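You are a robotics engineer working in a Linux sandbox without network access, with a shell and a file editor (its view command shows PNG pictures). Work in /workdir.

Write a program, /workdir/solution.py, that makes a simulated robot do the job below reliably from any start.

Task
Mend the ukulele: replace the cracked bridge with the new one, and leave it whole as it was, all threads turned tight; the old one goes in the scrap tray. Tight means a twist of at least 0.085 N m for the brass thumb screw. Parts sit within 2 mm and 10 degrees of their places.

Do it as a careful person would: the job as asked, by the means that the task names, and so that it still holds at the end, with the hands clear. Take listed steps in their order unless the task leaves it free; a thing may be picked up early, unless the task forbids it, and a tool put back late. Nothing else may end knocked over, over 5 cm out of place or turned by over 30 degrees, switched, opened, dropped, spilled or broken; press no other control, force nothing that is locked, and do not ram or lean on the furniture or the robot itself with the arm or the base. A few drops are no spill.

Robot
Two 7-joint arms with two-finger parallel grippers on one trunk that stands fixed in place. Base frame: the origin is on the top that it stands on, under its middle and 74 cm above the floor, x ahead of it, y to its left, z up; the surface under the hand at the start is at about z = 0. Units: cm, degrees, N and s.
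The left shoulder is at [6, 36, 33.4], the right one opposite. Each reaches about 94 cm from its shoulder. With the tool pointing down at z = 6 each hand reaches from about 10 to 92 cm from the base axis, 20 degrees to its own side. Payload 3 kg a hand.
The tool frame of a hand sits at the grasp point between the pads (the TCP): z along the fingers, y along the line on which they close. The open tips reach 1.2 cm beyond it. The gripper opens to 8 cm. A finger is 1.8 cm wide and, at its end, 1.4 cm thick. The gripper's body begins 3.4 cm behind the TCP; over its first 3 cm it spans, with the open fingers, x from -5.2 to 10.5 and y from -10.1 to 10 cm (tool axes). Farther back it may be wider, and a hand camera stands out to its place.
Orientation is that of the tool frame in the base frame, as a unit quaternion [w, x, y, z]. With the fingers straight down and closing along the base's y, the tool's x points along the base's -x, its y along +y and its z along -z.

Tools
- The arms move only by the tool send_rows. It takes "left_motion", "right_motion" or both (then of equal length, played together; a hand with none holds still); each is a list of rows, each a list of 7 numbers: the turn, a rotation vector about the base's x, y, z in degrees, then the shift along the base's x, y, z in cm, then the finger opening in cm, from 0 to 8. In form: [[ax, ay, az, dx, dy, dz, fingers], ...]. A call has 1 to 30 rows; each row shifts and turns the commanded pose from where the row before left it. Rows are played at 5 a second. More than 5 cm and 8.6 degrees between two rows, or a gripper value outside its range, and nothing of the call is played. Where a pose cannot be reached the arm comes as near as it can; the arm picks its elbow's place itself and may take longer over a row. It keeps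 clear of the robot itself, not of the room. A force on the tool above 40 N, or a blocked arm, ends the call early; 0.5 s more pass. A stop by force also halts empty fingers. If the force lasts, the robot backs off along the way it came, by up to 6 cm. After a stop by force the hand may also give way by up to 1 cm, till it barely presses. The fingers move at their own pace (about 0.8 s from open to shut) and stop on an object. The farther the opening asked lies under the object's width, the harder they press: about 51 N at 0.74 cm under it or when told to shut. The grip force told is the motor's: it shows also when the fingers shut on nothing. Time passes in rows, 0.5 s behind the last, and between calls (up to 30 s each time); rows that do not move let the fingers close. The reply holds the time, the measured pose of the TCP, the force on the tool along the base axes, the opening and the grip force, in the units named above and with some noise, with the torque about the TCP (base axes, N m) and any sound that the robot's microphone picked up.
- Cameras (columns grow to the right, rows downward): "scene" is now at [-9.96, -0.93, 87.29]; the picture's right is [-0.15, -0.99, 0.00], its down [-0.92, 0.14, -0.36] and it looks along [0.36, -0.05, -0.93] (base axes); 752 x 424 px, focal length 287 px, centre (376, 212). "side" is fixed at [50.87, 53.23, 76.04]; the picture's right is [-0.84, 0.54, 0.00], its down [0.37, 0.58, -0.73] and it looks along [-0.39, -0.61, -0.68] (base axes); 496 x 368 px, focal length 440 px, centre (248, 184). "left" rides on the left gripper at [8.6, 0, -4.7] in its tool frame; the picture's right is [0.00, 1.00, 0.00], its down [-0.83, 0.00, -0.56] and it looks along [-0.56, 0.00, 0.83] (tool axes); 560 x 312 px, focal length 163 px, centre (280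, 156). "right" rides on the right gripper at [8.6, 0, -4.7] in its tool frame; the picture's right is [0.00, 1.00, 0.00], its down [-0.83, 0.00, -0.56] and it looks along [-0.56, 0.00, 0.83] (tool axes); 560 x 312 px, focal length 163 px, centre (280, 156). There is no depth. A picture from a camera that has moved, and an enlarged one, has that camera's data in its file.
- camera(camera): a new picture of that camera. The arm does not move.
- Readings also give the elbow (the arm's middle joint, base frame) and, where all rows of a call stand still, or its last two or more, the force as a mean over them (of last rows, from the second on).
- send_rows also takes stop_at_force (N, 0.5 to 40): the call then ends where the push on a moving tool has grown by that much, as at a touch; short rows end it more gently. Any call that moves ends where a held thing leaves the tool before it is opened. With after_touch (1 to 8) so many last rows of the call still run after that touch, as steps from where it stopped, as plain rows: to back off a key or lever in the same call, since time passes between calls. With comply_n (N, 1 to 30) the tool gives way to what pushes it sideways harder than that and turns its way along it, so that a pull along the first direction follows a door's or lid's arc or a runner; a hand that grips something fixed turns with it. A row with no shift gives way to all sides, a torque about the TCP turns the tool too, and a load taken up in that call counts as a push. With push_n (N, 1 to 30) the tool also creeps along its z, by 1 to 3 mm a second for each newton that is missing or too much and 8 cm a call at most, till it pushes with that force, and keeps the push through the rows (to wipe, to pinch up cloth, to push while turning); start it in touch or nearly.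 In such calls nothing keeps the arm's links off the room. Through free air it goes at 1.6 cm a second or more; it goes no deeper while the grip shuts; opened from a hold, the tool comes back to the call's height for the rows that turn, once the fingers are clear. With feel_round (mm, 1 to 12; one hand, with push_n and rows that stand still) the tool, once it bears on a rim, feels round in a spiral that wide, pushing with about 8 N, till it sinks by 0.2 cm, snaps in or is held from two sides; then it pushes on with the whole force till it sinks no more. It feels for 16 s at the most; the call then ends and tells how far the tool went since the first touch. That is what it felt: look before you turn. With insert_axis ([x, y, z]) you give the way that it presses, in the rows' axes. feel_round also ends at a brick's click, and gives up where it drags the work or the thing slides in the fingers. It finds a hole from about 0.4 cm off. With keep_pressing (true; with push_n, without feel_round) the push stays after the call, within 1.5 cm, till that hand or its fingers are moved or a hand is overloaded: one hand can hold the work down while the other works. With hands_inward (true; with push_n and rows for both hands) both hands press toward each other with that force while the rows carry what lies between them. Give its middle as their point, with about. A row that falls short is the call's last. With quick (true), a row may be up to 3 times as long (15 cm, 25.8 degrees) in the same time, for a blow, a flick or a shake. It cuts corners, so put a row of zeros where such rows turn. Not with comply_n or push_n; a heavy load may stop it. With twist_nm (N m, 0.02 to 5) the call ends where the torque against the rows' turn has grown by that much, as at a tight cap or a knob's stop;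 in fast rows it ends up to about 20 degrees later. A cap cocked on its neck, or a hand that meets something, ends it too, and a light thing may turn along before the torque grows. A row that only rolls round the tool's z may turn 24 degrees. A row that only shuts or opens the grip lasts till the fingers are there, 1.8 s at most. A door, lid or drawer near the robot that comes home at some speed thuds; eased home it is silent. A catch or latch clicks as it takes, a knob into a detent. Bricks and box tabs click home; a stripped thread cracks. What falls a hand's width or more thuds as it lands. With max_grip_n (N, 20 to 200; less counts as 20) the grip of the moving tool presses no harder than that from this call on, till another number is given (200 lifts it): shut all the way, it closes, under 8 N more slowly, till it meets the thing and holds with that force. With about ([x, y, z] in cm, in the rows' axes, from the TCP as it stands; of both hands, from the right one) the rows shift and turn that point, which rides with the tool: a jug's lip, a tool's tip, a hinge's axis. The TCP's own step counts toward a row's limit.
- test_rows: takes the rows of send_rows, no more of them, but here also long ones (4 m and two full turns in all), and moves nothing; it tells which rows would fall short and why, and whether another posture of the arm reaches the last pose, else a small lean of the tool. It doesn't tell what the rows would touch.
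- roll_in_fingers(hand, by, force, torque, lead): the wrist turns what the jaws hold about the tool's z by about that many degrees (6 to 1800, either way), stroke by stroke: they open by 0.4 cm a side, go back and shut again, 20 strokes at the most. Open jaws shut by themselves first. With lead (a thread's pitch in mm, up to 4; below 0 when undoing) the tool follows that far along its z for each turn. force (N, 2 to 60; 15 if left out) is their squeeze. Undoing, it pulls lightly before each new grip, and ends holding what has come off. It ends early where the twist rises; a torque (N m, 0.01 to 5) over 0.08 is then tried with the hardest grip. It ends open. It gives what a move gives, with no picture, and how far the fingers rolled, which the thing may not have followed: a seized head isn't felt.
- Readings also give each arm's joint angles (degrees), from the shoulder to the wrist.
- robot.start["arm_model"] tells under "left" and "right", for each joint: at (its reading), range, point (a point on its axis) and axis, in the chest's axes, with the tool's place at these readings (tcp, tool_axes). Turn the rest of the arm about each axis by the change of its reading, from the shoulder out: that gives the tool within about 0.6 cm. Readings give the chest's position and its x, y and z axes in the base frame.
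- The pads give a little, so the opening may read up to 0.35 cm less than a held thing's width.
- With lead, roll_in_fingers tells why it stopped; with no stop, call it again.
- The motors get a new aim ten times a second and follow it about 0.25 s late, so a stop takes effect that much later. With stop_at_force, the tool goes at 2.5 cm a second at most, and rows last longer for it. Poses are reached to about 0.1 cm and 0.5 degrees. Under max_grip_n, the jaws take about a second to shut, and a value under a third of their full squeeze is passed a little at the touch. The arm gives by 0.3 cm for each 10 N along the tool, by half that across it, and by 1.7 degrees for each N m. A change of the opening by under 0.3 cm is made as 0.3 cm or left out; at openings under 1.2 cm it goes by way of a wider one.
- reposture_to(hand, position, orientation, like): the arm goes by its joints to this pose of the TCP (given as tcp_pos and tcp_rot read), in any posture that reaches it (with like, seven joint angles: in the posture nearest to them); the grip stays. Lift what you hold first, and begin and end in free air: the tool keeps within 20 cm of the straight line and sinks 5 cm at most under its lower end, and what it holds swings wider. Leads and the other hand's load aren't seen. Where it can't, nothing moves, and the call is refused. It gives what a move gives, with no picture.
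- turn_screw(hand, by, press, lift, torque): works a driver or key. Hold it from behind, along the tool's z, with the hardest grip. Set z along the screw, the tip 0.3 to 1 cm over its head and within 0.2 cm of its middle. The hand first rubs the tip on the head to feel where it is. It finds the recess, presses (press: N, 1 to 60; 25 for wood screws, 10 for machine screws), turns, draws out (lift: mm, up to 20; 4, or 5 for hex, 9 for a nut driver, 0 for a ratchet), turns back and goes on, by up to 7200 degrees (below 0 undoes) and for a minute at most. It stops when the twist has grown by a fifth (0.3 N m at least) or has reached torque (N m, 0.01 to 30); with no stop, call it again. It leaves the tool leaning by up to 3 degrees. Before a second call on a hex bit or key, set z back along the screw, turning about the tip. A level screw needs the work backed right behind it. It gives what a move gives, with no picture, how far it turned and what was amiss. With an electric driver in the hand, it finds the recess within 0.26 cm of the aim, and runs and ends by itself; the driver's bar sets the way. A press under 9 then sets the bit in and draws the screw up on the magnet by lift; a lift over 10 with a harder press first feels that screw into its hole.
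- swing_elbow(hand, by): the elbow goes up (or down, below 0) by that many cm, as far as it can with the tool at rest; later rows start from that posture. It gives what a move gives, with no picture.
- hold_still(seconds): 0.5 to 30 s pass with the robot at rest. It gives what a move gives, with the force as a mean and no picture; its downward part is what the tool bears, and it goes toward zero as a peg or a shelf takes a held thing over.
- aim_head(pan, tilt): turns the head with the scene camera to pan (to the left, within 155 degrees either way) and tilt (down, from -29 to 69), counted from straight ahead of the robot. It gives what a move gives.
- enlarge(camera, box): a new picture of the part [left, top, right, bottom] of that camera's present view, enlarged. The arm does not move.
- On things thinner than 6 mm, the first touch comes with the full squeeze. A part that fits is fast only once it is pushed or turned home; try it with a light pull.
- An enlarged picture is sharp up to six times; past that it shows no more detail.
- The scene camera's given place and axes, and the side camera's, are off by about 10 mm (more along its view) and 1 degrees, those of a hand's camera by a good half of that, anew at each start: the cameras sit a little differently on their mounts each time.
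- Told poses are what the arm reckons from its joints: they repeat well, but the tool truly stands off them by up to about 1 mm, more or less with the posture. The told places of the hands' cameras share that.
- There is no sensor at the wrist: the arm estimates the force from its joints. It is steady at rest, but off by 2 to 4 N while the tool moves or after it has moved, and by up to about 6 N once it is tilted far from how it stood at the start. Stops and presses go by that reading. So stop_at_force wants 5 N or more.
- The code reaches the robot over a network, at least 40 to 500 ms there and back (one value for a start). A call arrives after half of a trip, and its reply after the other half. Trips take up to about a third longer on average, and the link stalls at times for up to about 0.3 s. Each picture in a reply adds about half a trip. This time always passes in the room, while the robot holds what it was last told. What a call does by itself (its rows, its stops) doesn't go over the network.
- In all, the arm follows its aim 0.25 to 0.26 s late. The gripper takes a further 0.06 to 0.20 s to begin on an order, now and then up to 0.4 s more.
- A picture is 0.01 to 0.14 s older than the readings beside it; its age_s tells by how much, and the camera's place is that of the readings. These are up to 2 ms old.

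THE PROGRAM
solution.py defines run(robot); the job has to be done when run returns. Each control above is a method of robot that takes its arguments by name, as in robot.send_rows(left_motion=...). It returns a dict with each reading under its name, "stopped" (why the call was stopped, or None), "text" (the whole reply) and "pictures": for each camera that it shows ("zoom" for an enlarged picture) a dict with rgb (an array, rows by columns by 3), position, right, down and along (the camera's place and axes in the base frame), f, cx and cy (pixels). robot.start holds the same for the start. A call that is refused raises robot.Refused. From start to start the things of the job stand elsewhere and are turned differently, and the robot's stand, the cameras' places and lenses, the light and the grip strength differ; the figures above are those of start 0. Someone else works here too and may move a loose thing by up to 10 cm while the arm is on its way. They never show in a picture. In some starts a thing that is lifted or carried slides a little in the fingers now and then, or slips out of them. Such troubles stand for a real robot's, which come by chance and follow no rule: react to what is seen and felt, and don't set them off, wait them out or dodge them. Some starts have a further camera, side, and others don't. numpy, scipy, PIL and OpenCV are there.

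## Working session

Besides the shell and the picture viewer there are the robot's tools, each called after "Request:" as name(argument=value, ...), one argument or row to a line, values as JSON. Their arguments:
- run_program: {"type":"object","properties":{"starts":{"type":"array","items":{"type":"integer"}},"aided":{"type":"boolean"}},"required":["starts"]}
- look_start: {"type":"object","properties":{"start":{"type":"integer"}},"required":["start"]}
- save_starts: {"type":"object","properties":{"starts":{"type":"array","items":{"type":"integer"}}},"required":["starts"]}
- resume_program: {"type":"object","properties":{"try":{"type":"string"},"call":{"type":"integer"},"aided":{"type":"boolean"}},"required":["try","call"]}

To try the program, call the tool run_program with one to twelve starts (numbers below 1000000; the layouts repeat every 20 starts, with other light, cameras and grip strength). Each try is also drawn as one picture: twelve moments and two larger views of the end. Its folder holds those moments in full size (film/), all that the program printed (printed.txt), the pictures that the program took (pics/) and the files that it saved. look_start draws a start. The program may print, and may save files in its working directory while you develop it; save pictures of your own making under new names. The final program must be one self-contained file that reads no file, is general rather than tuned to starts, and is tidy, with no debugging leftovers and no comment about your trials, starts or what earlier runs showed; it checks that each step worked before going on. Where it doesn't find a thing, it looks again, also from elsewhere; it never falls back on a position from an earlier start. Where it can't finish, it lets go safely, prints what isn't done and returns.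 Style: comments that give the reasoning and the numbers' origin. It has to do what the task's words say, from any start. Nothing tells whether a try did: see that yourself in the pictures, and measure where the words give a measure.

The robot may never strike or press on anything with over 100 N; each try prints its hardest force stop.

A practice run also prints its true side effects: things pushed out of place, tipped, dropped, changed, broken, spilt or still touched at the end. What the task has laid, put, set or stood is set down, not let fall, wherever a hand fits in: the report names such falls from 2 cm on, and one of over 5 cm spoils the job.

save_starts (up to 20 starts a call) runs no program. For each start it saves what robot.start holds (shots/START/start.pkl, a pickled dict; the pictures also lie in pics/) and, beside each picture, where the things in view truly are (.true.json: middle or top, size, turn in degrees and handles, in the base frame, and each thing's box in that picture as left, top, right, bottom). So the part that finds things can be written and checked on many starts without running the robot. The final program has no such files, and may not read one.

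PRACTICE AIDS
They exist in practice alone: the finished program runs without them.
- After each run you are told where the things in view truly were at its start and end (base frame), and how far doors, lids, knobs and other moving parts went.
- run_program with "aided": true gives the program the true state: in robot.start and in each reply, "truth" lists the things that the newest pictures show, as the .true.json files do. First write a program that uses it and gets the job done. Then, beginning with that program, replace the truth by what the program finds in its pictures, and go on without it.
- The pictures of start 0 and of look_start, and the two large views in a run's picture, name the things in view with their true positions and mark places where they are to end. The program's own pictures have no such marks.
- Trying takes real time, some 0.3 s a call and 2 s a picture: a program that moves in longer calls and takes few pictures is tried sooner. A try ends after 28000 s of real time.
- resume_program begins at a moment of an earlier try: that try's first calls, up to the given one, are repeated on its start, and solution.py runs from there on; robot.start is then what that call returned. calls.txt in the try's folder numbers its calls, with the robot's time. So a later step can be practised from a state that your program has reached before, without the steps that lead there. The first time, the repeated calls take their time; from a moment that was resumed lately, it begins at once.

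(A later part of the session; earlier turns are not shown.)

```bash
cd /workdir/runs; cat > ../dev/lg.sh <<'E'
#!/bin/bash
# lg.sh RUN FROMPATTERN [lines]: a run's log, shortened
sed -n "/$2/,\$p" /workdir/runs/$1/log.txt | sed -E 's/np.float64//g; s/array//g; s/the force on the tool changed by as much as was asked[^]]*/touch/; s/stopped in //; s/ +/ /g; s/the arm would //; s/reaches the last pose from here//' | head -${3:-60} | cut -c1-170
E
chmod +x ../dev/lg.sh; grep -c "set_down" 015*/log.txt; ../dev/lg.sh 015_start20 scrap_old 22; echo; ../dev/lg.sh 015_start23 scrap_old 70; echo;  ../dev/lg.sh 015_start31 "pick new"; echo; ../dev/lg.sh 015_start28 "pick new" | grep -v "line_up\|!"
```

```text
015_start20/log.txt:3
015_start23/log.txt:3
015_start28/log.txt:4
015_start31/log.txt:3
445#176 == scrap_old_bridge cpu106
467#183 approach (0, 'left', ([21.91, -1.91, 13.95]), ([-180., 0., -0., -0.]), [72, -1, -5, 154, 0, 27, -113])
467#184 m080_WELL r 0.8 ly [22.01 -1.96 6.3 ] y-0.1 t0.0 s0.78
467#184 == pick cracked bridge cpu107
469#186 approach (0, 'left', ([22. , -1.92, 11.87]), ([-180., 0., -0., -0.]), [72, 3, -5, 154, 1, 23, -113])
469#187 m081_BRIDGE r 1.5 ly [21.99 -1.96 5. ] y0.4 t0.0 s0.55 ([22.0, -1.9, 5.8], -90.0, 0)
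471#189 m082_BRIDGE r 0.4 ly [21.95 -1.96 5. ] y-0.3 t0.0 s0.55 ([22.0, -1.9, 5.8], -90.0, 0)
475#191 shut (([21.99, -1.91, 6.87]), 0.4, 49.3)
476#193 short: hort: row 5 (row 5: meet the robot's body; short by 2.8 cm and 0.0 degrees; no clear posture reaches the last pose
476#194 short: hort: row 5 (row 5: meet the robot's body; short by 4.2 cm and 0.0 degrees; no clear posture reaches the last pose
476#195 short: hort: row 5 (row 5: meet the robot's body; short by 4.8 cm and 0.0 degrees; no clear posture reaches the last pose
476#196 short: hort: row 5 (row 5: meet the robot's body; short by 7.2 cm and 0.0 degrees; no clear posture reaches the last pose
476#197 short: hort: row 5 (row 5: meet the robot's body; short by 7.5 cm and 0.0 degrees; no clear posture reaches the last pose
476#198 short: hort: row 5 (row 5: meet the robot's body; short by 7.8 cm and 0.0 degrees; no clear posture reaches the last pose
476#199 short: hort: row 5 (row 5: meet the robot's body; short by 8.1 cm and 0.0 degrees; no clear posture reaches the last pose
476#200 short: hort: row 5 (row 5: meet the robot's body; short by 8.3 cm and 0.0 degrees; no clear posture reaches the last pose
476#201 short: hort: row 5 (row 5: meet the robot's body; short by 8.1 cm and 0.0 degrees; no clear posture reaches the last pose
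476#202 short: hort: row 5 (row 5: meet the robot's body; short by 7.4 cm and 0.0 degrees; no clear posture reaches the last pose
476#203 short: hort: row 5 (row 5: meet the robot's body; short by 8.3 cm and 0.0 degrees; no clear posture reaches the last pose
476#204 short: hort: row 5 (row 5: meet the robot's body; short by 8.3 cm and 0.0 degrees; no clear posture reaches the last pose
476#205 short: hort: row 5 (row 5: meet the robot's body; short by 8.7 cm and 0.0 degrees; no clear posture reaches the last pose
476#206 short: hort: row 5 (row 5: meet the robot's body; short by 8.3 cm and 0.0 degrees; no clear posture reaches the last pose

438#162 == scrap_old_bridge cpu82
460#169 approach (0, 'left', ([21.87, 2.98, 13.98]), ([-180., -0., 0., 0.]), [75, -8, -11, 162, -3, 25, -114])
460#170 m074_WELL r 0.8 ly [21.92 2.96 6.3 ] y0.2 t0.0 s0.93
460#170 == pick cracked bridge cpu82
463#172 approach (0, 'left', ([21.96, 2.96, 11.84]), ([-180., -0., 0., -0.]), [75, -3, -11, 162, -1, 21, -115])
463#173 m075_BRIDGE r 1.5 ly [21.89 2.92 5. ] y0.7 t0.0 s0.64 ([22.0, 3.0, 5.8], -90.0, 0)
466#175 m076_BRIDGE r 0.4 ly [21.87 2.96 5. ] y0.3 t0.0 s0.56 ([22.0, 3.0, 5.8], -90.0, 0)
470#177 shut (([21.84, 2.89, 6.86]), 0.42, 24.5)
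475#180 approach (178, 'left', ([ 12.05, -17.42, 12.39]), ([-142., -7., -4., -0.]), [93, 16, -9, 135, -3, 21, -55])
475#181 m077_TRAY r 1.5 ly [ 13.97 -20.59 0. ] y0.4 t0.0 s0.76 ([14.0, -20.5, 1.1], -90.0, 0)
483#183 ! send_rows ['row 12 (left hand): touch] [12.94, -18.6, 2.49] [0.3, 3.2, 2.6] 0.42
487#186 m078_BRIDGE r 2 ly [ 13.15 -18.77 0.4 ] y38.5 t0.0 s0.71 ([13.2, -18.7, 1.2], -52.0, 0)
487#186 == seat_new_bridge cpu83
487#186 == survey new bridge cpu83
499#194 find_leaflets (['[46.19 6.64 0. ] y-5.0 t0.0'], [])
499#195 m080_BRIDGE r 1.0 ly [27.83 20.89 0. ] y68.5 t0.0 s0.76 ([27.7, 20.9, 0.8], 159.0, 0)
499#195 == pick new bridge cpu94
524#199 approach (5, 'right', ([27.26, 19.37, 6.63]), ([249., 19., -7., 0.]), [66, 31, 1, 129, -11, 0, -171])
524#200 m081_BRIDGE r 1.5 ly [27.67 20.79 0. ] y69.3 t0.0 s0.76 ([27.7, 20.9, 0.8], 159.0, 0)
526#202 m082_BRIDGE r 0.4 ly [27.68 20.79 0. ] y69.2 t0.0 s0.70 ([27.7, 20.9, 0.8], 159.0, 0)
531#204 shut (([27.7 , 20.79, 2.05]), 0.42, 24.8)
535#206 approach (0, 'right', ([21.97, 2.91, 14.04]), ([180., 0., -20., 0.]), [108, 0, -39, 153, -45, 27, -71])
535#207 m083_WELL r 0.8 ly [21.94 2.92 6.3 ] y0.1 t0.0 s0.65
537#209 m084_BRIDGE r 1.0 free [22.06 2.89 6.78] y0.2 t20.7 s0.57 ([22.0, 2.9, 7.0], 90.0, 0)
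537#209 measure_load (([-0.37, 0.04, 1.44]), ([ 0.13, -20.44, 0.09]))
543#213 ! send_rows ['row 2 (right hand): the force on the tool passed its limit at 42 N (the readings are from after the'] [21.48, 3.01, 7.05] [-0.4, 0.2, 0.1] 0.44

486#202 == pick new bridge cpu112
503#206 approach (None, 'right', ([31.98, -2.71, 44.26]), ([52., -0., 0., -0.]), [49, -25, 2, 128, 1, 77, -1])
518#213 approach (10, 'left', ([41.36, 18.14, 6.86]), ([-50., -9., -8., -0.]), [53, 13, -15, 154, 73, 6, -84])
518#214 m088_BRIDGE r 1.5 ly [42.1 17.14 0. ] y44.7 t0.0 s0.57 ([42.0, 17.2, 0.8], 131.0, 0)
520#216 m089_BRIDGE r 0.4 ly [42.17 17.11 0. ] y47.6 t0.0 s0.53 ([42.0, 17.2, 0.8], 131.0, 0)
524#218 shut (([42.16, 17.18, 1.97]), 3.6, 28.7)
525#220 ! send_rows ['row 4 (left hand): the held thing left the tool; the commanded pose is now the measured one'] [41.7, 16.73, 11.58] [-0.1, 0.0, -1.6] 1.22

511#197 == pick new bridge cpu102
531#200 approach (2, 'right', ([33.76, 12.84, 6.86]), ([52., 0., 0., -0.]), [55, 28, 5, 124, -4, 28, 10])
531#201 m082_BRIDGE r 1.5 ly [33.87 12.91 0. ] y-42.1 t0.0 s0.61 ([33.9, 12.9, 0.8], -128.0, 0)
534#203 m083_BRIDGE r 0.4 ly [33.82 12.91 0. ] y-40.4 t0.0 s0.47 ([33.9, 12.9, 0.8], -128.0, 0)
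534#204 m084_BRIDGE r 4 ly [33.37 13.03 0. ] y-36.5 t0.0 s0.47 ([33.9, 12.9, 0.8], -128.0, 0)
537#205 == survey new bridge cpu103
547#213 find_leaflets (['[61.84 0.12 0. ] y-1.5 t0.0', '[62.61 49.73 0. ] y0.6 t0.0'], [])
547#214 m086_BRIDGE r 1.0 ly [33.74 12.89 0. ] y-37.3 t0.0 s0.75 ([33.9, 12.9, 0.8], -128.0, 0)
570#217 approach (2, 'right', ([33.76, 12.87, 6.86]), ([53., 0., 0., -0.]), [54, 28, 6, 124, -5, 28, 11])
570#218 m087_BRIDGE r 1.5 ly [33.84 12.9 0. ] y-39.5 t0.0 s0.65 ([33.9, 12.9, 0.8], -128.0, 0)
573#220 m088_BRIDGE r 0.4 ly [33.86 12.92 0. ] y-40.7 t0.0 s0.37 ([33.9, 12.9, 0.8], -128.0, 0)
573#221 m089_BRIDGE r 4 ly [33.81 12.78 0. ] y-36.6 t0.0 s0.42 ([33.9, 12.9, 0.8], -128.0, 0)
576#222 == survey new bridge cpu118
587#230 find_leaflets (['[61.83 0.11 0. ] y-1.6 t0.0', '[62.62 49.74 0. ] y0.6 t0.0'], [])
587#231 m091_BRIDGE r 1.0 ly [33.74 12.89 0. ] y-37.4 t0.0 s0.73 ([33.9, 12.9, 0.8], -128.0, 0)
608#234 approach (2, 'right', ([33.76, 12.84, 6.86]), ([53., 0., 0., -0.]), [55, 28, 5, 124, -4, 28, 10])
608#235 m092_BRIDGE r 1.5 ly [33.85 12.9 0. ] y-40.8 t0.0 s0.57 ([33.9, 12.9, 0.8], -128.0, 0)
611#237 m093_BRIDGE r 0.4 ly [33.85 12.91 0. ] y-37.4 t0.0 s0.43 ([33.9, 12.9, 0.8], -128.0, 0)
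611#238 m094_BRIDGE r 4 ly [33.79 12.8 0. ] y-37.0 t0.0 s0.40 ([33.9, 12.9, 0.8], -128.0, 0)
614#239 == survey new bridge cpu132
624#247 find_leaflets (['[61.84 0.11 0. ] y-1.6 t0.0', '[62.58 49.72 0. ] y0.6 t0.0'], [])
624#248 m096_BRIDGE r 1.0 ly [33.73 12.89 0. ] y-37.3 t0.0 s0.75 ([33.9, 12.9, 0.8], -128.0, 0)
646#251 approach (2, 'right', ([33.74, 12.94, 6.9 ]), ([53., 0., 0., -0.]), [56, 28, 5, 124, -4, 28, 10])
646#252 m097_BRIDGE r 1.5 ly [33.85 12.91 0. ] y-41.9 t0.0 s0.57 ([33.9, 12.9, 0.8], -128.0, 0)
649#254 m098_BRIDGE r 0.4 ly [33.85 12.91 0. ] y-40.4 t0.0 s0.47 ([33.9, 12.9, 0.8], -128.0, 0)
649#255 m099_BRIDGE r 4 ly [33.78 12.78 0. ] y-36.7 t0.0 s0.50 ([33.9, 12.9, 0.8], -128.0, 0)
651#256 == survey new bridge cpu146
662#264 find_leaflets (['[61.84 0.11 0. ] y-1.6 t0.0', '[62.61 49.75 0. ] y0.6 t0.0'], [])
662#265 m101_BRIDGE r 1.0 ly [33.74 12.89 0. ] y-37.4 t0.0 s0.73 ([33.9, 12.9, 0.8], -128.0, 0)
684#268 approach (2, 'right', ([33.78, 12.83, 6.92]), ([52., 0., 0., -0.]), [55, 28, 5, 124, -4, 28, 11])
684#269 m102_BRIDGE r 1.5 ly [33.85 12.91 0. ] y-42.2 t0.0 s0.55 ([33.9, 12.9, 0.8], -128.0, 0)
687#271 m103_BRIDGE r 0.4 ly [33.85 12.89 0. ] y-37.7 t0.0 s0.52 ([33.9, 12.9, 0.8], -128.0, 0)
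691#273 shut (([33.9 , 12.82, 1.88]), 3.63, 29.8)
694#275 approach (0, 'right', ([31.8 , -2.04, 13.91]), ([90., 0., -0., 0.]), [42, 1, 11, 152, -1, 27, -37])
694#276 m104_WELL r 0.8 ly [31.83 -2.11 6.3 ] y1.0 t0.0 s0.73
696#278 m105_BRIDGE r 1.0 free [31.95 -2.05 6.07] y1.9 t2.3 s0.61 ([32.0, -2.2, 7.0], -89.0, 0)
696#278 measure_load (([0.04, 0.04, 1.89]), ([ 0.62, 2.88, -0.97]))
704#283 set_down ((-0.02), '[31.82 -2.07 4.98] y1.0 t0.3')
708#286 m106_WELL r 0.6 ly [31.82 -2.11 6.3 ] y0.9 t0.0 s0.78
708#287 m107_BRIDGE r 0.6 free [31.83 -1.93 5.01] y0.9 t5.5 s0.64 ([31.9, -2.0, 5.8], -90.0, 0)
```

```bash
cd /workdir && wc -l src/*.py && cat src/a_head.py src/b_vision.py
```

```text
   82 src/a_head.py
  249 src/b_vision.py
  210 src/c_arm.py
  337 src/d_bench.py
  314 src/e_job.py
 1192 total
"""Mend the resonator ukulele: swap its cracked bridge for the new one.

Order of work: thumb screws out and into their stand, cover plate off, cracked bridge into the
scrap tray, new bridge into the ring on the cone, plate on, screws in and tight.

The head camera finds things to about a centimetre. The hand cameras, calibrated on the plate's
holes, measure each thing again just before it is gripped, while it is held and after it has been
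set down. All of that is one method: a part's known edges are fitted to the edges in a picture.

Units: cm, degrees, N. The parts' sizes were measured in calibrated close-up pictures.
"""
import copy
import re
from collections import namedtuple

import cv2
import numpy as np
from scipy.optimize import least_squares
from scipy.spatial.transform import Rotation

X, Y, Z = np.eye(3)


class Failed(Exception):
    """A step could not be done; the text says which."""


# ------------------------------------------------------------------------------------------ poses

def turn(vector):
    return Rotation.from_rotvec(vector, degrees=True)


def down(yaw, lean=0.0):
    """Fingers down. At yaw 0 they close along y; a positive lean raises the camera's side."""
    return turn(yaw * Z) * turn((180 + lean) * Y)


def at(point, z):
    return np.array([point[0], point[1], z], float)


def gap(a, b):
    """Distance seen from above."""
    return float(np.hypot(a[0] - b[0], a[1] - b[1]))


def nearest(angle, wanted, period):
    """The angle plus whole periods that lies nearest to the wanted one."""
    return wanted + (angle - wanted + period / 2) % period - period / 2


class Pose(namedtuple("Pose", "p R")):
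    def __mul__(self, other):
        return Pose(self.apply(other.p), self.R * other.R)

    def apply(self, points):
        return np.asarray(points) @ self.R.as_matrix().T + self.p

    def inv(self):
        return Pose(-self.R.inv().apply(self.p), self.R.inv())

    def moved(self, shift, twist=(0, 0, 0)):
        return Pose(self.p + shift, turn(twist) * self.R)

    def at_height(self, z):
        return Pose(at(self.p, z), self.R)

    @property
    def yaw(self):
        _, _, z, w = self.R.as_quat()
        return nearest(2 * np.degrees(np.arctan2(z, w)), 0, 360)

    @property
    def tilt(self):
        return float(np.degrees(np.arccos(np.clip(self.R.apply(Z)[2], -1, 1))))


def level(point, yaw=0.0):
    return Pose(np.array(point, float), turn(yaw * Z))


# ----------------------------------------------------------------------------------------- shapes
# An edge is an array of rows (point, direction).

def ring(r, z, x=0.0, y=0.0, n=40, arc=(0, 360)):
    a = np.radians(arc[0] + (np.arange(n) + 0.5) / n * (arc[1] - arc[0]))
    return np.c_[x + r * np.cos(a), y + r * np.sin(a), np.full(n, z), -np.sin(a), np.cos(a), 0 * a]


def line(a, b, spacing):
    a, b = np.array(a, float), np.array(b, float)
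    length = np.linalg.norm(b - a)
    n = max(1, round(length / spacing))
    points = a + np.outer((np.arange(n) + 0.5) / n, b - a)
    return np.c_[points, np.tile((b - a) / length, (n, 1))]


def frame(hx, hy, z, spacing, corner=0.0):
    """A level rectangle, without its rounded corners."""
    return np.vstack([line((s * hx, corner - hy, z), (s * hx, hy - corner, z), spacing) for s in (1, -1)]
                     + [line((corner - hx, s * hy, z), (hx - corner, s * hy, z), spacing) for s in (1, -1)])


def in_box(points, low, high):
    return np.all((points > low) & (points < high), axis=-1)


class Shape:
    """A part's edges in its own frame, with the drums (r, z0, z1) and boxes that can hide them."""

    def __init__(self, edges, radius, drums=(), boxes=(), silhouette=False):
        self.edges, self.radius, self.drums, self.boxes = np.vstack(edges), radius, drums, boxes
        # Where along a ray to look for matter. A silhouette's edges have none behind them either.
        self.probes = np.outer((1, -1) if silhouette else 1, np.geomspace(0.08, 8, 24)).ravel()

    def outline(self, view, pose):
        """The edges that the camera would see with the part at this pose."""
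        eye = pose.inv().apply(view.eye)
        edges = [self.edges]
        for r, z0, z1 in self.drums:
            if np.hypot(*eye[:2]) > 0.4 * abs(eye[2]):      # seen from above, a drum has no flanks
                for s in (1, -1):
                    a = np.arctan2(eye[1], eye[0]) + s * np.arccos(min(1, r / np.hypot(*eye[:2])))
                    foot = r * np.array([np.cos(a), np.sin(a)])
                    edges.append(line(at(foot, z0), at(foot, z1), 0.06 + 0.08 * r))
        edges = np.vstack(edges)
        rays = eye - edges[:, :3]
        rays /= np.linalg.norm(rays, axis=1, keepdims=True)
        way = edges[:, None, :3] + rays[:, None] * self.probes[:, None]
        hidden = view.in_fingers(pose.apply(way))
        for r, z0, z1 in self.drums:
            hidden |= (np.hypot(way[..., 0], way[..., 1]) < r) & (way[..., 2] > z0) & (way[..., 2] < z1)
        for low, high in self.boxes:
            hidden |= in_box(way, low, high)
        return edges[~hidden.any(axis=1)]


# Heights above the bench.
DECK_Z, PLATE_Z, RING_Z, SEAT_Z, STAND_Z = 6.1, 6.3, 5.3, 5.0, 1.6
TRAY_RIM_Z, TRAY_FLOOR_Z = 2.2, 0.4
PLATE_DEPTH = 0.8       # from the plate's top face to its foot
EAR = 7.3               # from the plate's middle to either screw
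STAND_HOLE = 2.0        # from the stand's middle to either hole
SHANK = 1.1             # a screw's length under its head

# Cover plate: origin in the middle of its top face, ears along y, strap along x.
PLATE_HOLES = [(r * np.sin(a), s * r * np.cos(a)) for s in (1, -1)
               for r, angles in ((5.2, np.arange(-60, 61, 15)), (4.0, np.arange(-45, 46, 22.5)))
               for a in np.radians(angles)]
PLATE_RIM = ([ring(6.8, 0, n=30, arc=(a - 78, a + 78)) for a in (0, 180)]
             + [ring(1.0, 0, y=s * EAR, n=6, arc=(0, s * 180)) for s in (1, -1)])
PLATE = Shape(PLATE_RIM + [ring(0.3, 0, x, y, n=8) for x, y in PLATE_HOLES], 8.3,
              boxes=[((-3.4, -1.1, 0), (3.4, 1.1, 1.4))])
DISC = Shape([ring(6.8, 0, n=60)], 6.8)      # the plate at any yaw
# The open ukulele: origin where the plate's would be. Well, thread holes and the bridge's ring.
WELL = Shape([ring(5.97, DECK_Z - PLATE_Z), ring(2.4, RING_Z - PLATE_Z), ring(2.06, RING_Z - PLATE_Z)]
             + [ring(0.25, DECK_Z - PLATE_Z, y=s * EAR, n=16) for s in (1, -1)], 7.6)
# One ear with the nearest of the plate's holes: origin in the screw's hole, y outward.
EAR_ROUND = Shape([ring(1.0, 0, n=20, arc=(0, 180))]
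                  + [ring(0.3, 0, x, y - EAR, n=16) for x, y in PLATE_HOLES if y > 5], 2.5)
EAR_HOLE = Shape([EAR_ROUND.edges, ring(0.3, 0)], 2.5)
# Thumb screw: origin under the head. HEAD is what shows of it in a hole.
HEAD_EDGES, HEAD_DRUMS = [ring(0.6, 1.0), ring(0.7, 0.9), ring(0.7, 0)], [(0.7, 0, 0.9), (0.66, 0.9, 1.0)]
HEAD = Shape(HEAD_EDGES, 1.2, HEAD_DRUMS)
SCREW = Shape(HEAD_EDGES + [ring(0.195, -1.025, n=24)], 1.2, HEAD_DRUMS + [(0.195, -1.0, 0)])
# Bridge: origin under the disc, saddle along x.
BRIDGE = Shape([ring(2, 0), ring(2, 0.4), frame(1.8, 0.25, 0.4, 0.25), frame(1.8, 0.25, 1.6, 0.2)]
               + [line((x, y, 0.4), (x, y, 1.6), 0.4) for x in (-1.8, 1.8) for y in (-0.25, 0.25)],
               2.4, drums=[(2, 0, 0.4)], boxes=[((-1.8, -0.25, 0.4), (1.8, 0.25, 1.6))])
# Screw stand and scrap tray: origin on the bench, long side along y.
STAND = Shape([frame(1.6, 3.5, STAND_Z, 0.4)]
              + [ring(0.29, STAND_Z, y=s * STAND_HOLE, n=12) for s in (1, -1)], 4)
HOLE = Shape([ring(0.29, 0)], 1)
TRAY = Shape([frame(3.83, 4.83, z, 0.4, corner=0.8) for z in (0, TRAY_RIM_Z)], 6.5,
             boxes=[((-3.83, -4.83, 0), (3.83, 4.83, TRAY_RIM_Z))], silhouette=True)
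# A leaflet stands like a tent: origin in the middle of its front foot, x toward its back.
LEAFLET = Shape([line((0, -21, 0), (0, 21, 0), 1.2)]
                + [line((0, y, 0), (7.3, y, 20), 1.2) for y in (21, -21)], 25)


# ----------------------------------------------------------------------------------------- seeing

Match = namedtuple("Match", "pose support points pixels normals")
# How far a fit may move a part in x, y, z and about them.
LYING, LEVEL, FREE = (1, 1, 0, 0, 0, 10), (1, 1, 2, 0, 0, 10), (1, 1, 1, 10, 10, 10)
FAINT = 0.07            # a step of 7 % in brightness counts as half an edge; grain and noise are less


def sample(image, pixels):
    pixels = np.asarray(pixels, np.float32) - 0.5
    return cv2.remap(image, pixels[..., 0], pixels[..., 1], cv2.INTER_LINEAR)


class View:
    """A picture with its camera; error corrects the told camera (shift and turn in its own axes)."""

    def __init__(self, picture, error, tool=None, opening=0.0):
        self.picture, self.tool, self.opening = picture, tool, opening
        told = np.array([picture[k] for k in ("right", "down", "along")], float).T
        self.eye = np.array(picture["position"], float) + told @ error[:3]
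        self.axes = told @ turn(error[3:]).as_matrix()
        self.f, self.centre = picture["f"], np.array([picture["cx"], picture["cy"]])
        self.rgb = np.asarray(picture["rgb"])
        self._edges = {}

    def project(self, points):
        d = (points - self.eye) @ self.axes
        return self.centre + self.f * d[..., :2] / np.maximum(d[..., 2:], 0.5)

    def lift(self, pixels, z):
        """Where the rays through these pixels meet the height z."""
        rays = (np.asarray(pixels) - self.centre) / self.f @ self.axes[:, :2].T + self.axes[:, 2]
        return self.eye + rays * (z - self.eye[2]) / rays[..., 2:]

    def scale(self, point):
        """Pixels per cm at this point."""
        return self.f / max((point - self.eye) @ self.axes[:, 2], 3)

    def shows(self, points, margin=2):
        return in_box(self.project(points), margin, np.array(self.rgb.shape[1::-1]) - margin)

    def redness(self):
        """The same view with only pure red showing; woods are yellowish and drop out."""
        r, g, b = np.moveaxis(self.rgb + 8.0, -1, 0)
        red = np.clip(((r - g) / (r + g) - (g - b) / (g + b) - 0.12) * 800, 0, 160).astype(np.uint8)
        view = copy.copy(self)
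        view.rgb, view._edges = np.dstack([red + 60] * 3), {}
        return view

    def colour(self, points):
        return np.median(sample(self.rgb, self.project(points)[None])[0], axis=0) + 1.0

    def in_fingers(self, points):
        if self.tool is None:
            return np.zeros(points.shape[:-1], bool)
        x, y, z = np.moveaxis(self.tool.inv().apply(points), -1, 0)
        out = np.abs(y) - self.opening / 2
        return (np.abs(x) < 1) & (z < 1.25) & (out > -0.03) & (out < 1.5 + 0.7 * np.maximum(0, -1 - z))

    def edges(self, blur):
        """Per pixel, from the colours' gradients g: gx^2 - gy^2, 2 gx gy, and the squared contrast
        that these are held against. That grows with the brightness, so shadows weaken no edge.
        """
        if blur not in self._edges:
            image = cv2.GaussianBlur(self.rgb.astype(np.float32), (0, 0), blur)
            gy, gx = (2.5 * blur * g for g in np.gradient(image, axis=(0, 1)))    # reads a step's height
            xx, xy, yy = ((a * b).mean(axis=2) for a, b in ((gx, gx), (gx, gy), (gy, gy)))
            self._edges[blur] = np.dstack([xx - yy, 2 * xy, xx + yy + (FAINT * (image.mean(axis=2) + 15)) ** 2])
        return self._edges[blur]

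    def trace(self, shape, pose):
        """A shape's visible edge points, their pixels and the edge's normals in the picture."""
        edges = shape.outline(self, pose)
        pixels = self.project(pose.apply(edges[:, :3]))
        along = self.project(pose.apply(edges[:, :3] + 0.01 * edges[:, 3:])) - pixels
        along /= np.linalg.norm(along, axis=1, keepdims=True) + 1e-12
        return edges[:, :3], pixels, along[:, ::-1] * (1, -1)

    def across(self, pixels, normals, blur):
        """Squared contrast across the normals less that along the edge, and what it is held against."""
        e = sample(self.edges(blur), pixels)
        nx, ny = normals.T
        return e[..., 0] * (nx * nx - ny * ny) + e[..., 1] * 2 * nx * ny, e[..., 2] + 0.01

    def sweep(self, shape, guess, radius, step, twists, plane=(X, Y)):
        """Try a grid of poses; the best of each patch of the grid, the best of all first."""
        blur = max(1.0, round(step * self.scale(guess.p)) / 2)
        plane = np.array(plane)
        half = min(7, int(np.ceil(radius / step)))
        patch = np.mgrid[-half:half + 1, -half:half + 1].reshape(2, -1).T * step @ plane
        pitch = (2 * half + 1) * step
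        n = int(radius / pitch + 0.5)
        found = []
        for shift in np.mgrid[-n:n + 1, -n:n + 1].reshape(2, -1).T * pitch @ plane:
            if np.linalg.norm(shift) > radius + pitch or not self.shows(guess.p + shift):
                continue
            for twist in twists:
                pose = guess.moved(shift, twist)
                points, _, normals = self.trace(shape, pose)
                if len(points) >= 12:
                    across, total = self.across(self.project(pose.apply(points) + patch[:, None]), normals, blur)
                    score = (across / total).sum(axis=1) / (len(points) + 10)
                    found.append((score.max(), pose.moved(patch[score.argmax()])))
        return [pose for _, pose in sorted(found, key=lambda f: -f[0])]

    def fit(self, shape, guess, freedom, reach):
        """Pull a shape onto the edges within reach of it.

        freedom is how far the pose may be off in x, y, z and about them. The match's support is
        the share of the outline that ends up lying on an edge.
        """
        freedom, change = np.array(freedom, float), np.zeros(6)
        scale = self.scale(guess.p)
        close = max(1.2, 0.03 * scale)
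        for width in np.geomspace(max(reach * scale, 2.5 * close), 2 * close, 5):
            pose = guess.moved(*np.split(change * freedom, 2))
            points, pixels, normals = self.trace(shape, pose)
            if len(points) < 12:
                return Match(pose, 0.0, points, pixels, normals)
            steps = np.linspace(-width, width, 41)
            across, total = self.across(pixels + steps[:, None, None] * normals, normals, 1.0)
            best = (across * np.exp(-3 * (steps[:, None] / width) ** 2)).argmax(axis=0)
            each = np.arange(len(points))
            weight = np.clip(across / total, 0, 1)[best, each] * self.shows(pose.apply(points), width + 2)
            for _ in range(8):      # the window favours near edges but must not shift them
                best = np.clip(best, 1, 39)
                best = best + np.argmax([across[best + k, each] for k in (-1, 0, 1)], axis=0) - 1
            offset = steps[best]
            slope = np.stack([((self.project(pose.moved(d[:3], d[3:]).apply(points)) - pixels) * normals).sum(axis=1)
                              for d in np.diag(freedom * 1e-3)], axis=1) * 1e3
            miss = offset
            for _ in range(4):
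                w = weight / (1 + (miss / (0.5 * width)) ** 2) ** 2
                move = np.linalg.solve(slope.T * w @ slope + np.eye(6), slope.T * w @ offset - change)
                miss = offset - slope @ move
            change += move
        good = (np.abs(miss) < close) & (weight > 0.35)
        return Match(guess.moved(*np.split(change * freedom, 2)), good.sum() / (len(good) + 5),
                     points[good], (pixels + offset[:, None] * normals)[good], normals[good])

    def best(self, shape, guess, radius, step, twists, freedom, plane=(X, Y)):
        """The best match near a guess."""
        poses = self.sweep(shape, guess, radius, step, twists, plane)[:4] or [guess]
        return max((self.fit(shape, pose, freedom, 1.5 * step) for pose in poses), key=lambda m: m.support)


def yaws(limit, step):
    return [a * Z for a in np.arange(-limit, limit + step / 2, step)]
```

```bash
cd /workdir && cat src/c_arm.py
```

```text
# ------------------------------------------------------------------------------------------- arms

# Joint angles, the same for either arm. PARKED is high and off to the side, with the shoulder
# edge-on to the head camera; READY has the hand 44 cm over the middle of the bench.
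PARKED = (55, -25, -100, 85, -25, 88, 0)
READY = (52, -25, 0, 128, 0, 77, 0)
TOUCH = 6               # the force reading is off by up to 4 N on the move


class Dropped(Exception):
    """The part has left the fingers."""


class Arm:
    def __init__(self, robot, name, readings):
        self.robot, self.name, self.readings = robot, name, readings
        self.side = 1 if name == "left" else -1
        self.shoulder = np.array([6, 36 * self.side, 33.4])
        self.opening = min(8.0, self.width)
        self.load = None
        self.camera_error = np.zeros(6)
        self.first_pose = self.pose

    @property
    def pose(self):
        return Pose(np.array(self.readings[self.name + "_tcp_pos"], float),
                    Rotation.from_quat(np.roll(self.readings[self.name + "_tcp_rot"], -1)))

    @property
    def width(self):
        return self.readings[self.name + "_grip_width"]

    def call(self, tool, **arguments):
        reply = getattr(self.robot, tool)(**arguments)
        self.readings.update(reply)
        if self.load and (self.width < 0.2 or "left the" in (reply["stopped"] or "")):
            self.load.pose, self.load = self.pose * self.load.held, None
            raise Dropped
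        return reply["stopped"]

    def send(self, rows, **options):
        """Play rows; tells why they were stopped, if they were."""
        for first in range(0, len(rows), 30):
            some = np.array(rows[first:first + 30], float).tolist()
            self.opening = some[-1][6]
            stopped = self.call("send_rows", **{self.name + "_motion": some}, **options)
            if stopped:
                return stopped
        return None

    def middle_yaw(self, point):
        """The hand's yaw with the last joint in mid-range; it turns 164 degrees either way."""
        x, y, _ = point - self.shoulder
        return np.degrees(np.arctan2(y, x)) - 45 * self.side

    def angles(self, pose):
        """A tool pose as the yaw that the wrist would have, then its tilt as a rotation vector."""
        yaw = nearest(Pose(pose.p, pose.R * down(0).inv()).yaw, self.middle_yaw(pose.p), 360)
        return np.r_[yaw, (pose.R * down(yaw).inv()).as_rotvec(degrees=True)]

    def way(self, goals, step, twist=8):
        """Poses from the present one through the goals; the wrist never turns past its stop."""
        poses = [self.pose]
        for goal in goals:
            start = poses[-1]
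            a, b = self.angles(start), self.angles(goal)
            n = int(1 + max(np.linalg.norm(goal.p - start.p) / step,
                            (abs(b[0] - a[0]) + np.linalg.norm(b[1:] - a[1:])) / twist))
            for t in np.arange(1, n + 1) / n:
                yaw, *tilt = a + t * (b - a)
                poses.append(Pose(start.p + t * (goal.p - start.p), turn(tilt) * down(yaw)))
        return poses

    def rows(self, poses):
        return [[*(b.R * a.R.inv()).as_rotvec(degrees=True), *(b.p - a.p), self.opening]
                for a, b in zip(poses, poses[1:])]

    def shortfall(self, *goals):
        """Why the arm cannot go through these poses; empty if it can."""
        rows = np.array(self.rows(self.way(goals, 100, 45))).tolist()
        text = self.robot.test_rows(**{self.name + "_motion": rows})["text"]
        return "" if "every row is in reach" in text else text

    def move(self, *goals, step=4.0):
        """Move through free air and come to rest, so that a picture may follow.

        The rows start from the measured pose, so each move also takes out the last one's error.
        """
        stopped = self.send(self.rows(self.way(goals, step)) + [[0] * 6 + [self.opening]])
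        if stopped or np.linalg.norm(goals[-1].p - self.pose.p) > 1.5:
            raise Failed(f"the {self.name} arm did not get through ({stopped or 'out of reach'})")

    def feel(self, goal, step=0.15, force=TOUCH):
        """Move until a touch; tells how far above the goal the hand is then."""
        self.send(self.rows(self.way([goal], step)) + [[0] * 6 + [self.opening]], stop_at_force=force)
        return self.pose.p[2] - goal.p[2]

    def rise(self, z):
        if self.pose.p[2] < z - 0.3:
            self.move(self.pose.at_height(z), step=2.5)

    def shut(self, force):
        self.send([[0] * 7], max_grip_n=force)

    def open(self, opening):
        self.load = None
        self.send([[0] * 6 + [opening]])

    def pose_of(self, joints):
        model = self.robot.start["arm_model"][self.name]
        pose = Pose(np.array(model["tcp"], float), Rotation.from_matrix(np.transpose(model["tool_axes"])))
        for i in reversed(range(7)):
            point = np.array(model["point"][i])
            swing = turn(np.array(model["axis"][i]) * (joints[i] - model["at"][i]))
            pose = Pose(point - swing.apply(point), swing) * pose
        return pose.moved(self.readings["chest position"])

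    def take_posture(self, joints, halvings=2):
        """Go by the joints; where the robot finds no way in one go, go there in halves."""
        goal = self.pose_of(joints)
        try:
            stopped = self.call("reposture_to", hand=self.name, position=goal.p.tolist(),
                                orientation=np.roll(goal.R.as_quat(), 1).tolist(), like=list(joints))
        except self.robot.Refused:
            if not halvings:
                raise
            for part_way in (np.mean([joints, self.readings[self.name + "_joint angles"]], axis=0).tolist(), joints):
                self.take_posture(part_way, halvings - 1)
            return
        if stopped:
            raise Failed(f"the {self.name} arm did not get through ({stopped})")

    def look(self, point, radius):
        """A hand camera picture of the ball round this point."""
        first = View(self.robot.start["pictures"][self.name], self.camera_error)
        box = zoom_box(first, (self.first_pose * self.pose.inv()).apply(point), radius)
        picture = self.robot.enlarge(camera=self.name, box=box)["pictures"]["zoom"]
        return View(picture, self.camera_error, self.pose, self.width)


def zoom_box(view, point, radius):
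    """The part of a view that shows a ball, enlarged no more than the six times that stay sharp."""
    size = np.array(view.rgb.shape[1::-1])
    pixels = view.project(point + np.vstack([ring(radius, 0, n=12)[:, :3], min(radius, 2) * Z]))
    low, high = np.clip(pixels.min(axis=0), 0, size), np.clip(pixels.max(axis=0), 0, size)
    half = size / 2 * max(1 / 6, *(high - low) / size)
    middle = np.clip((low + high) / 2, half, size - half)
    return [int(round(v)) for v in (*(middle - half), *(middle + half))]


# -------------------------------------------------------------------------------------- obstacles

class Prism(namedtuple("Prism", "pose hx hy rounding top")):
    """An upright obstacle: a rectangle grown by a rounding."""

    def distance(self, points):
        out = np.abs(self.pose.inv().apply(points)[:, :2]) - (self.hx, self.hy)
        aside = np.linalg.norm(np.maximum(out, 0), axis=1) + np.minimum(out.max(axis=1), 0) - self.rounding
        return np.maximum(aside, points[:, 2] - self.top)


class Tent(namedtuple("Tent", "pose")):
    """A leaflet, 42 long, 19.3 deep and 26.5 high; it is seen from afar, hence 1.2 cm to spare."""

    def distance(self, points):
        x, y, z = self.pose.inv().apply(points).T
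        return np.maximum(np.abs(y) - 21, 0.94 * np.abs(x - 9.65) + 0.342 * (z - 26.5)) - 1.2


def ukulele_prisms(pose):
    """Lower bout, upper bout, fretboard, head and the cradle's pegs; the neck points along -y."""
    return [Prism(pose * level((x, y, 0)), *size) for x, y, *size in (
        (0, 1, 0, 0, 8.8, DECK_Z), (0, -10.5, 1.8, 0, 4.5, DECK_Z), (0, -21, 2.3, 11, 0, 6.8),
        (0, -36, 3.6, 5, 0, 7.2), (7.9, 8.3, 0, 0, 1, 4.2), (-7.9, 8.3, 0, 0, 1, 4.2),
        (7.7, -6.4, 0, 0, 1, 4.2), (-7.7, -6.4, 0, 0, 1, 4.2))]


def tray_prisms(pose):
    return ([Prism(pose * level((x, 0, 0)), 0.2, 5, 0, TRAY_RIM_Z) for x in (3.7, -3.7)]
            + [Prism(pose * level((0, y, 0)), 4, 0.2, 0, TRAY_RIM_Z) for y in (4.7, -4.7)])


# The mast and the arms' feet. The robot keeps its hands clear of them, but not what they carry.
TRUNK = [Prism(level((0, 0, 0)), 1.5, 0, 5, 80)] + [Prism(level((3, y, 0)), 3, 0, 8.5, 40) for y in (36, -36)]


def grid(xs, ys, zs):
    return np.array(np.meshgrid(xs, ys, zs), float).reshape(3, -1).T


# The hand without its fingers, in the tool frame: body, the box on its back, camera, last link.
HAND = np.vstack([grid((-2, 0, 2), np.linspace(-10.2, 10.2, 17), -3.5),
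                  grid((-3.1, 3.1), np.linspace(-10.2, 10.2, 9), (-7, -11.5, -15)),
                  grid(-5.5, (-1.7, 1.7), (-5, -8.9)),
                  grid(8.6, (-1.5, 1.5), -4.7), grid((4, 6, 10, 11.4), (-1.5, 1.5), (-5.4, -9))]
                 + [ring(r, z, n=12)[:, :3] for r, z in ((4.5, -15), (6, -20), (6, -25), (6, -30))])


def hand_points(arm, pose, opening):
    fingers = [grid((-0.9, 0.9), np.outer((1, -1), opening / 2 + np.array([0, thick])).ravel(), z)
               for z, thick in ((1.2, 1.4), (-1, 1.5), (-2.6, 2.6))]
    inward = at(arm.shoulder - pose.p, 0) / gap(arm.shoulder, pose.p)
    wrist = pose.apply(HAND[-36:]) + 9 * inward
    return np.vstack([pose.apply(np.vstack([HAND] + fingers)), wrist])


def clearance(points, obstacles):
    return min(points[:, 2].min(), *(obstacle.distance(points).min() for obstacle in obstacles))
```

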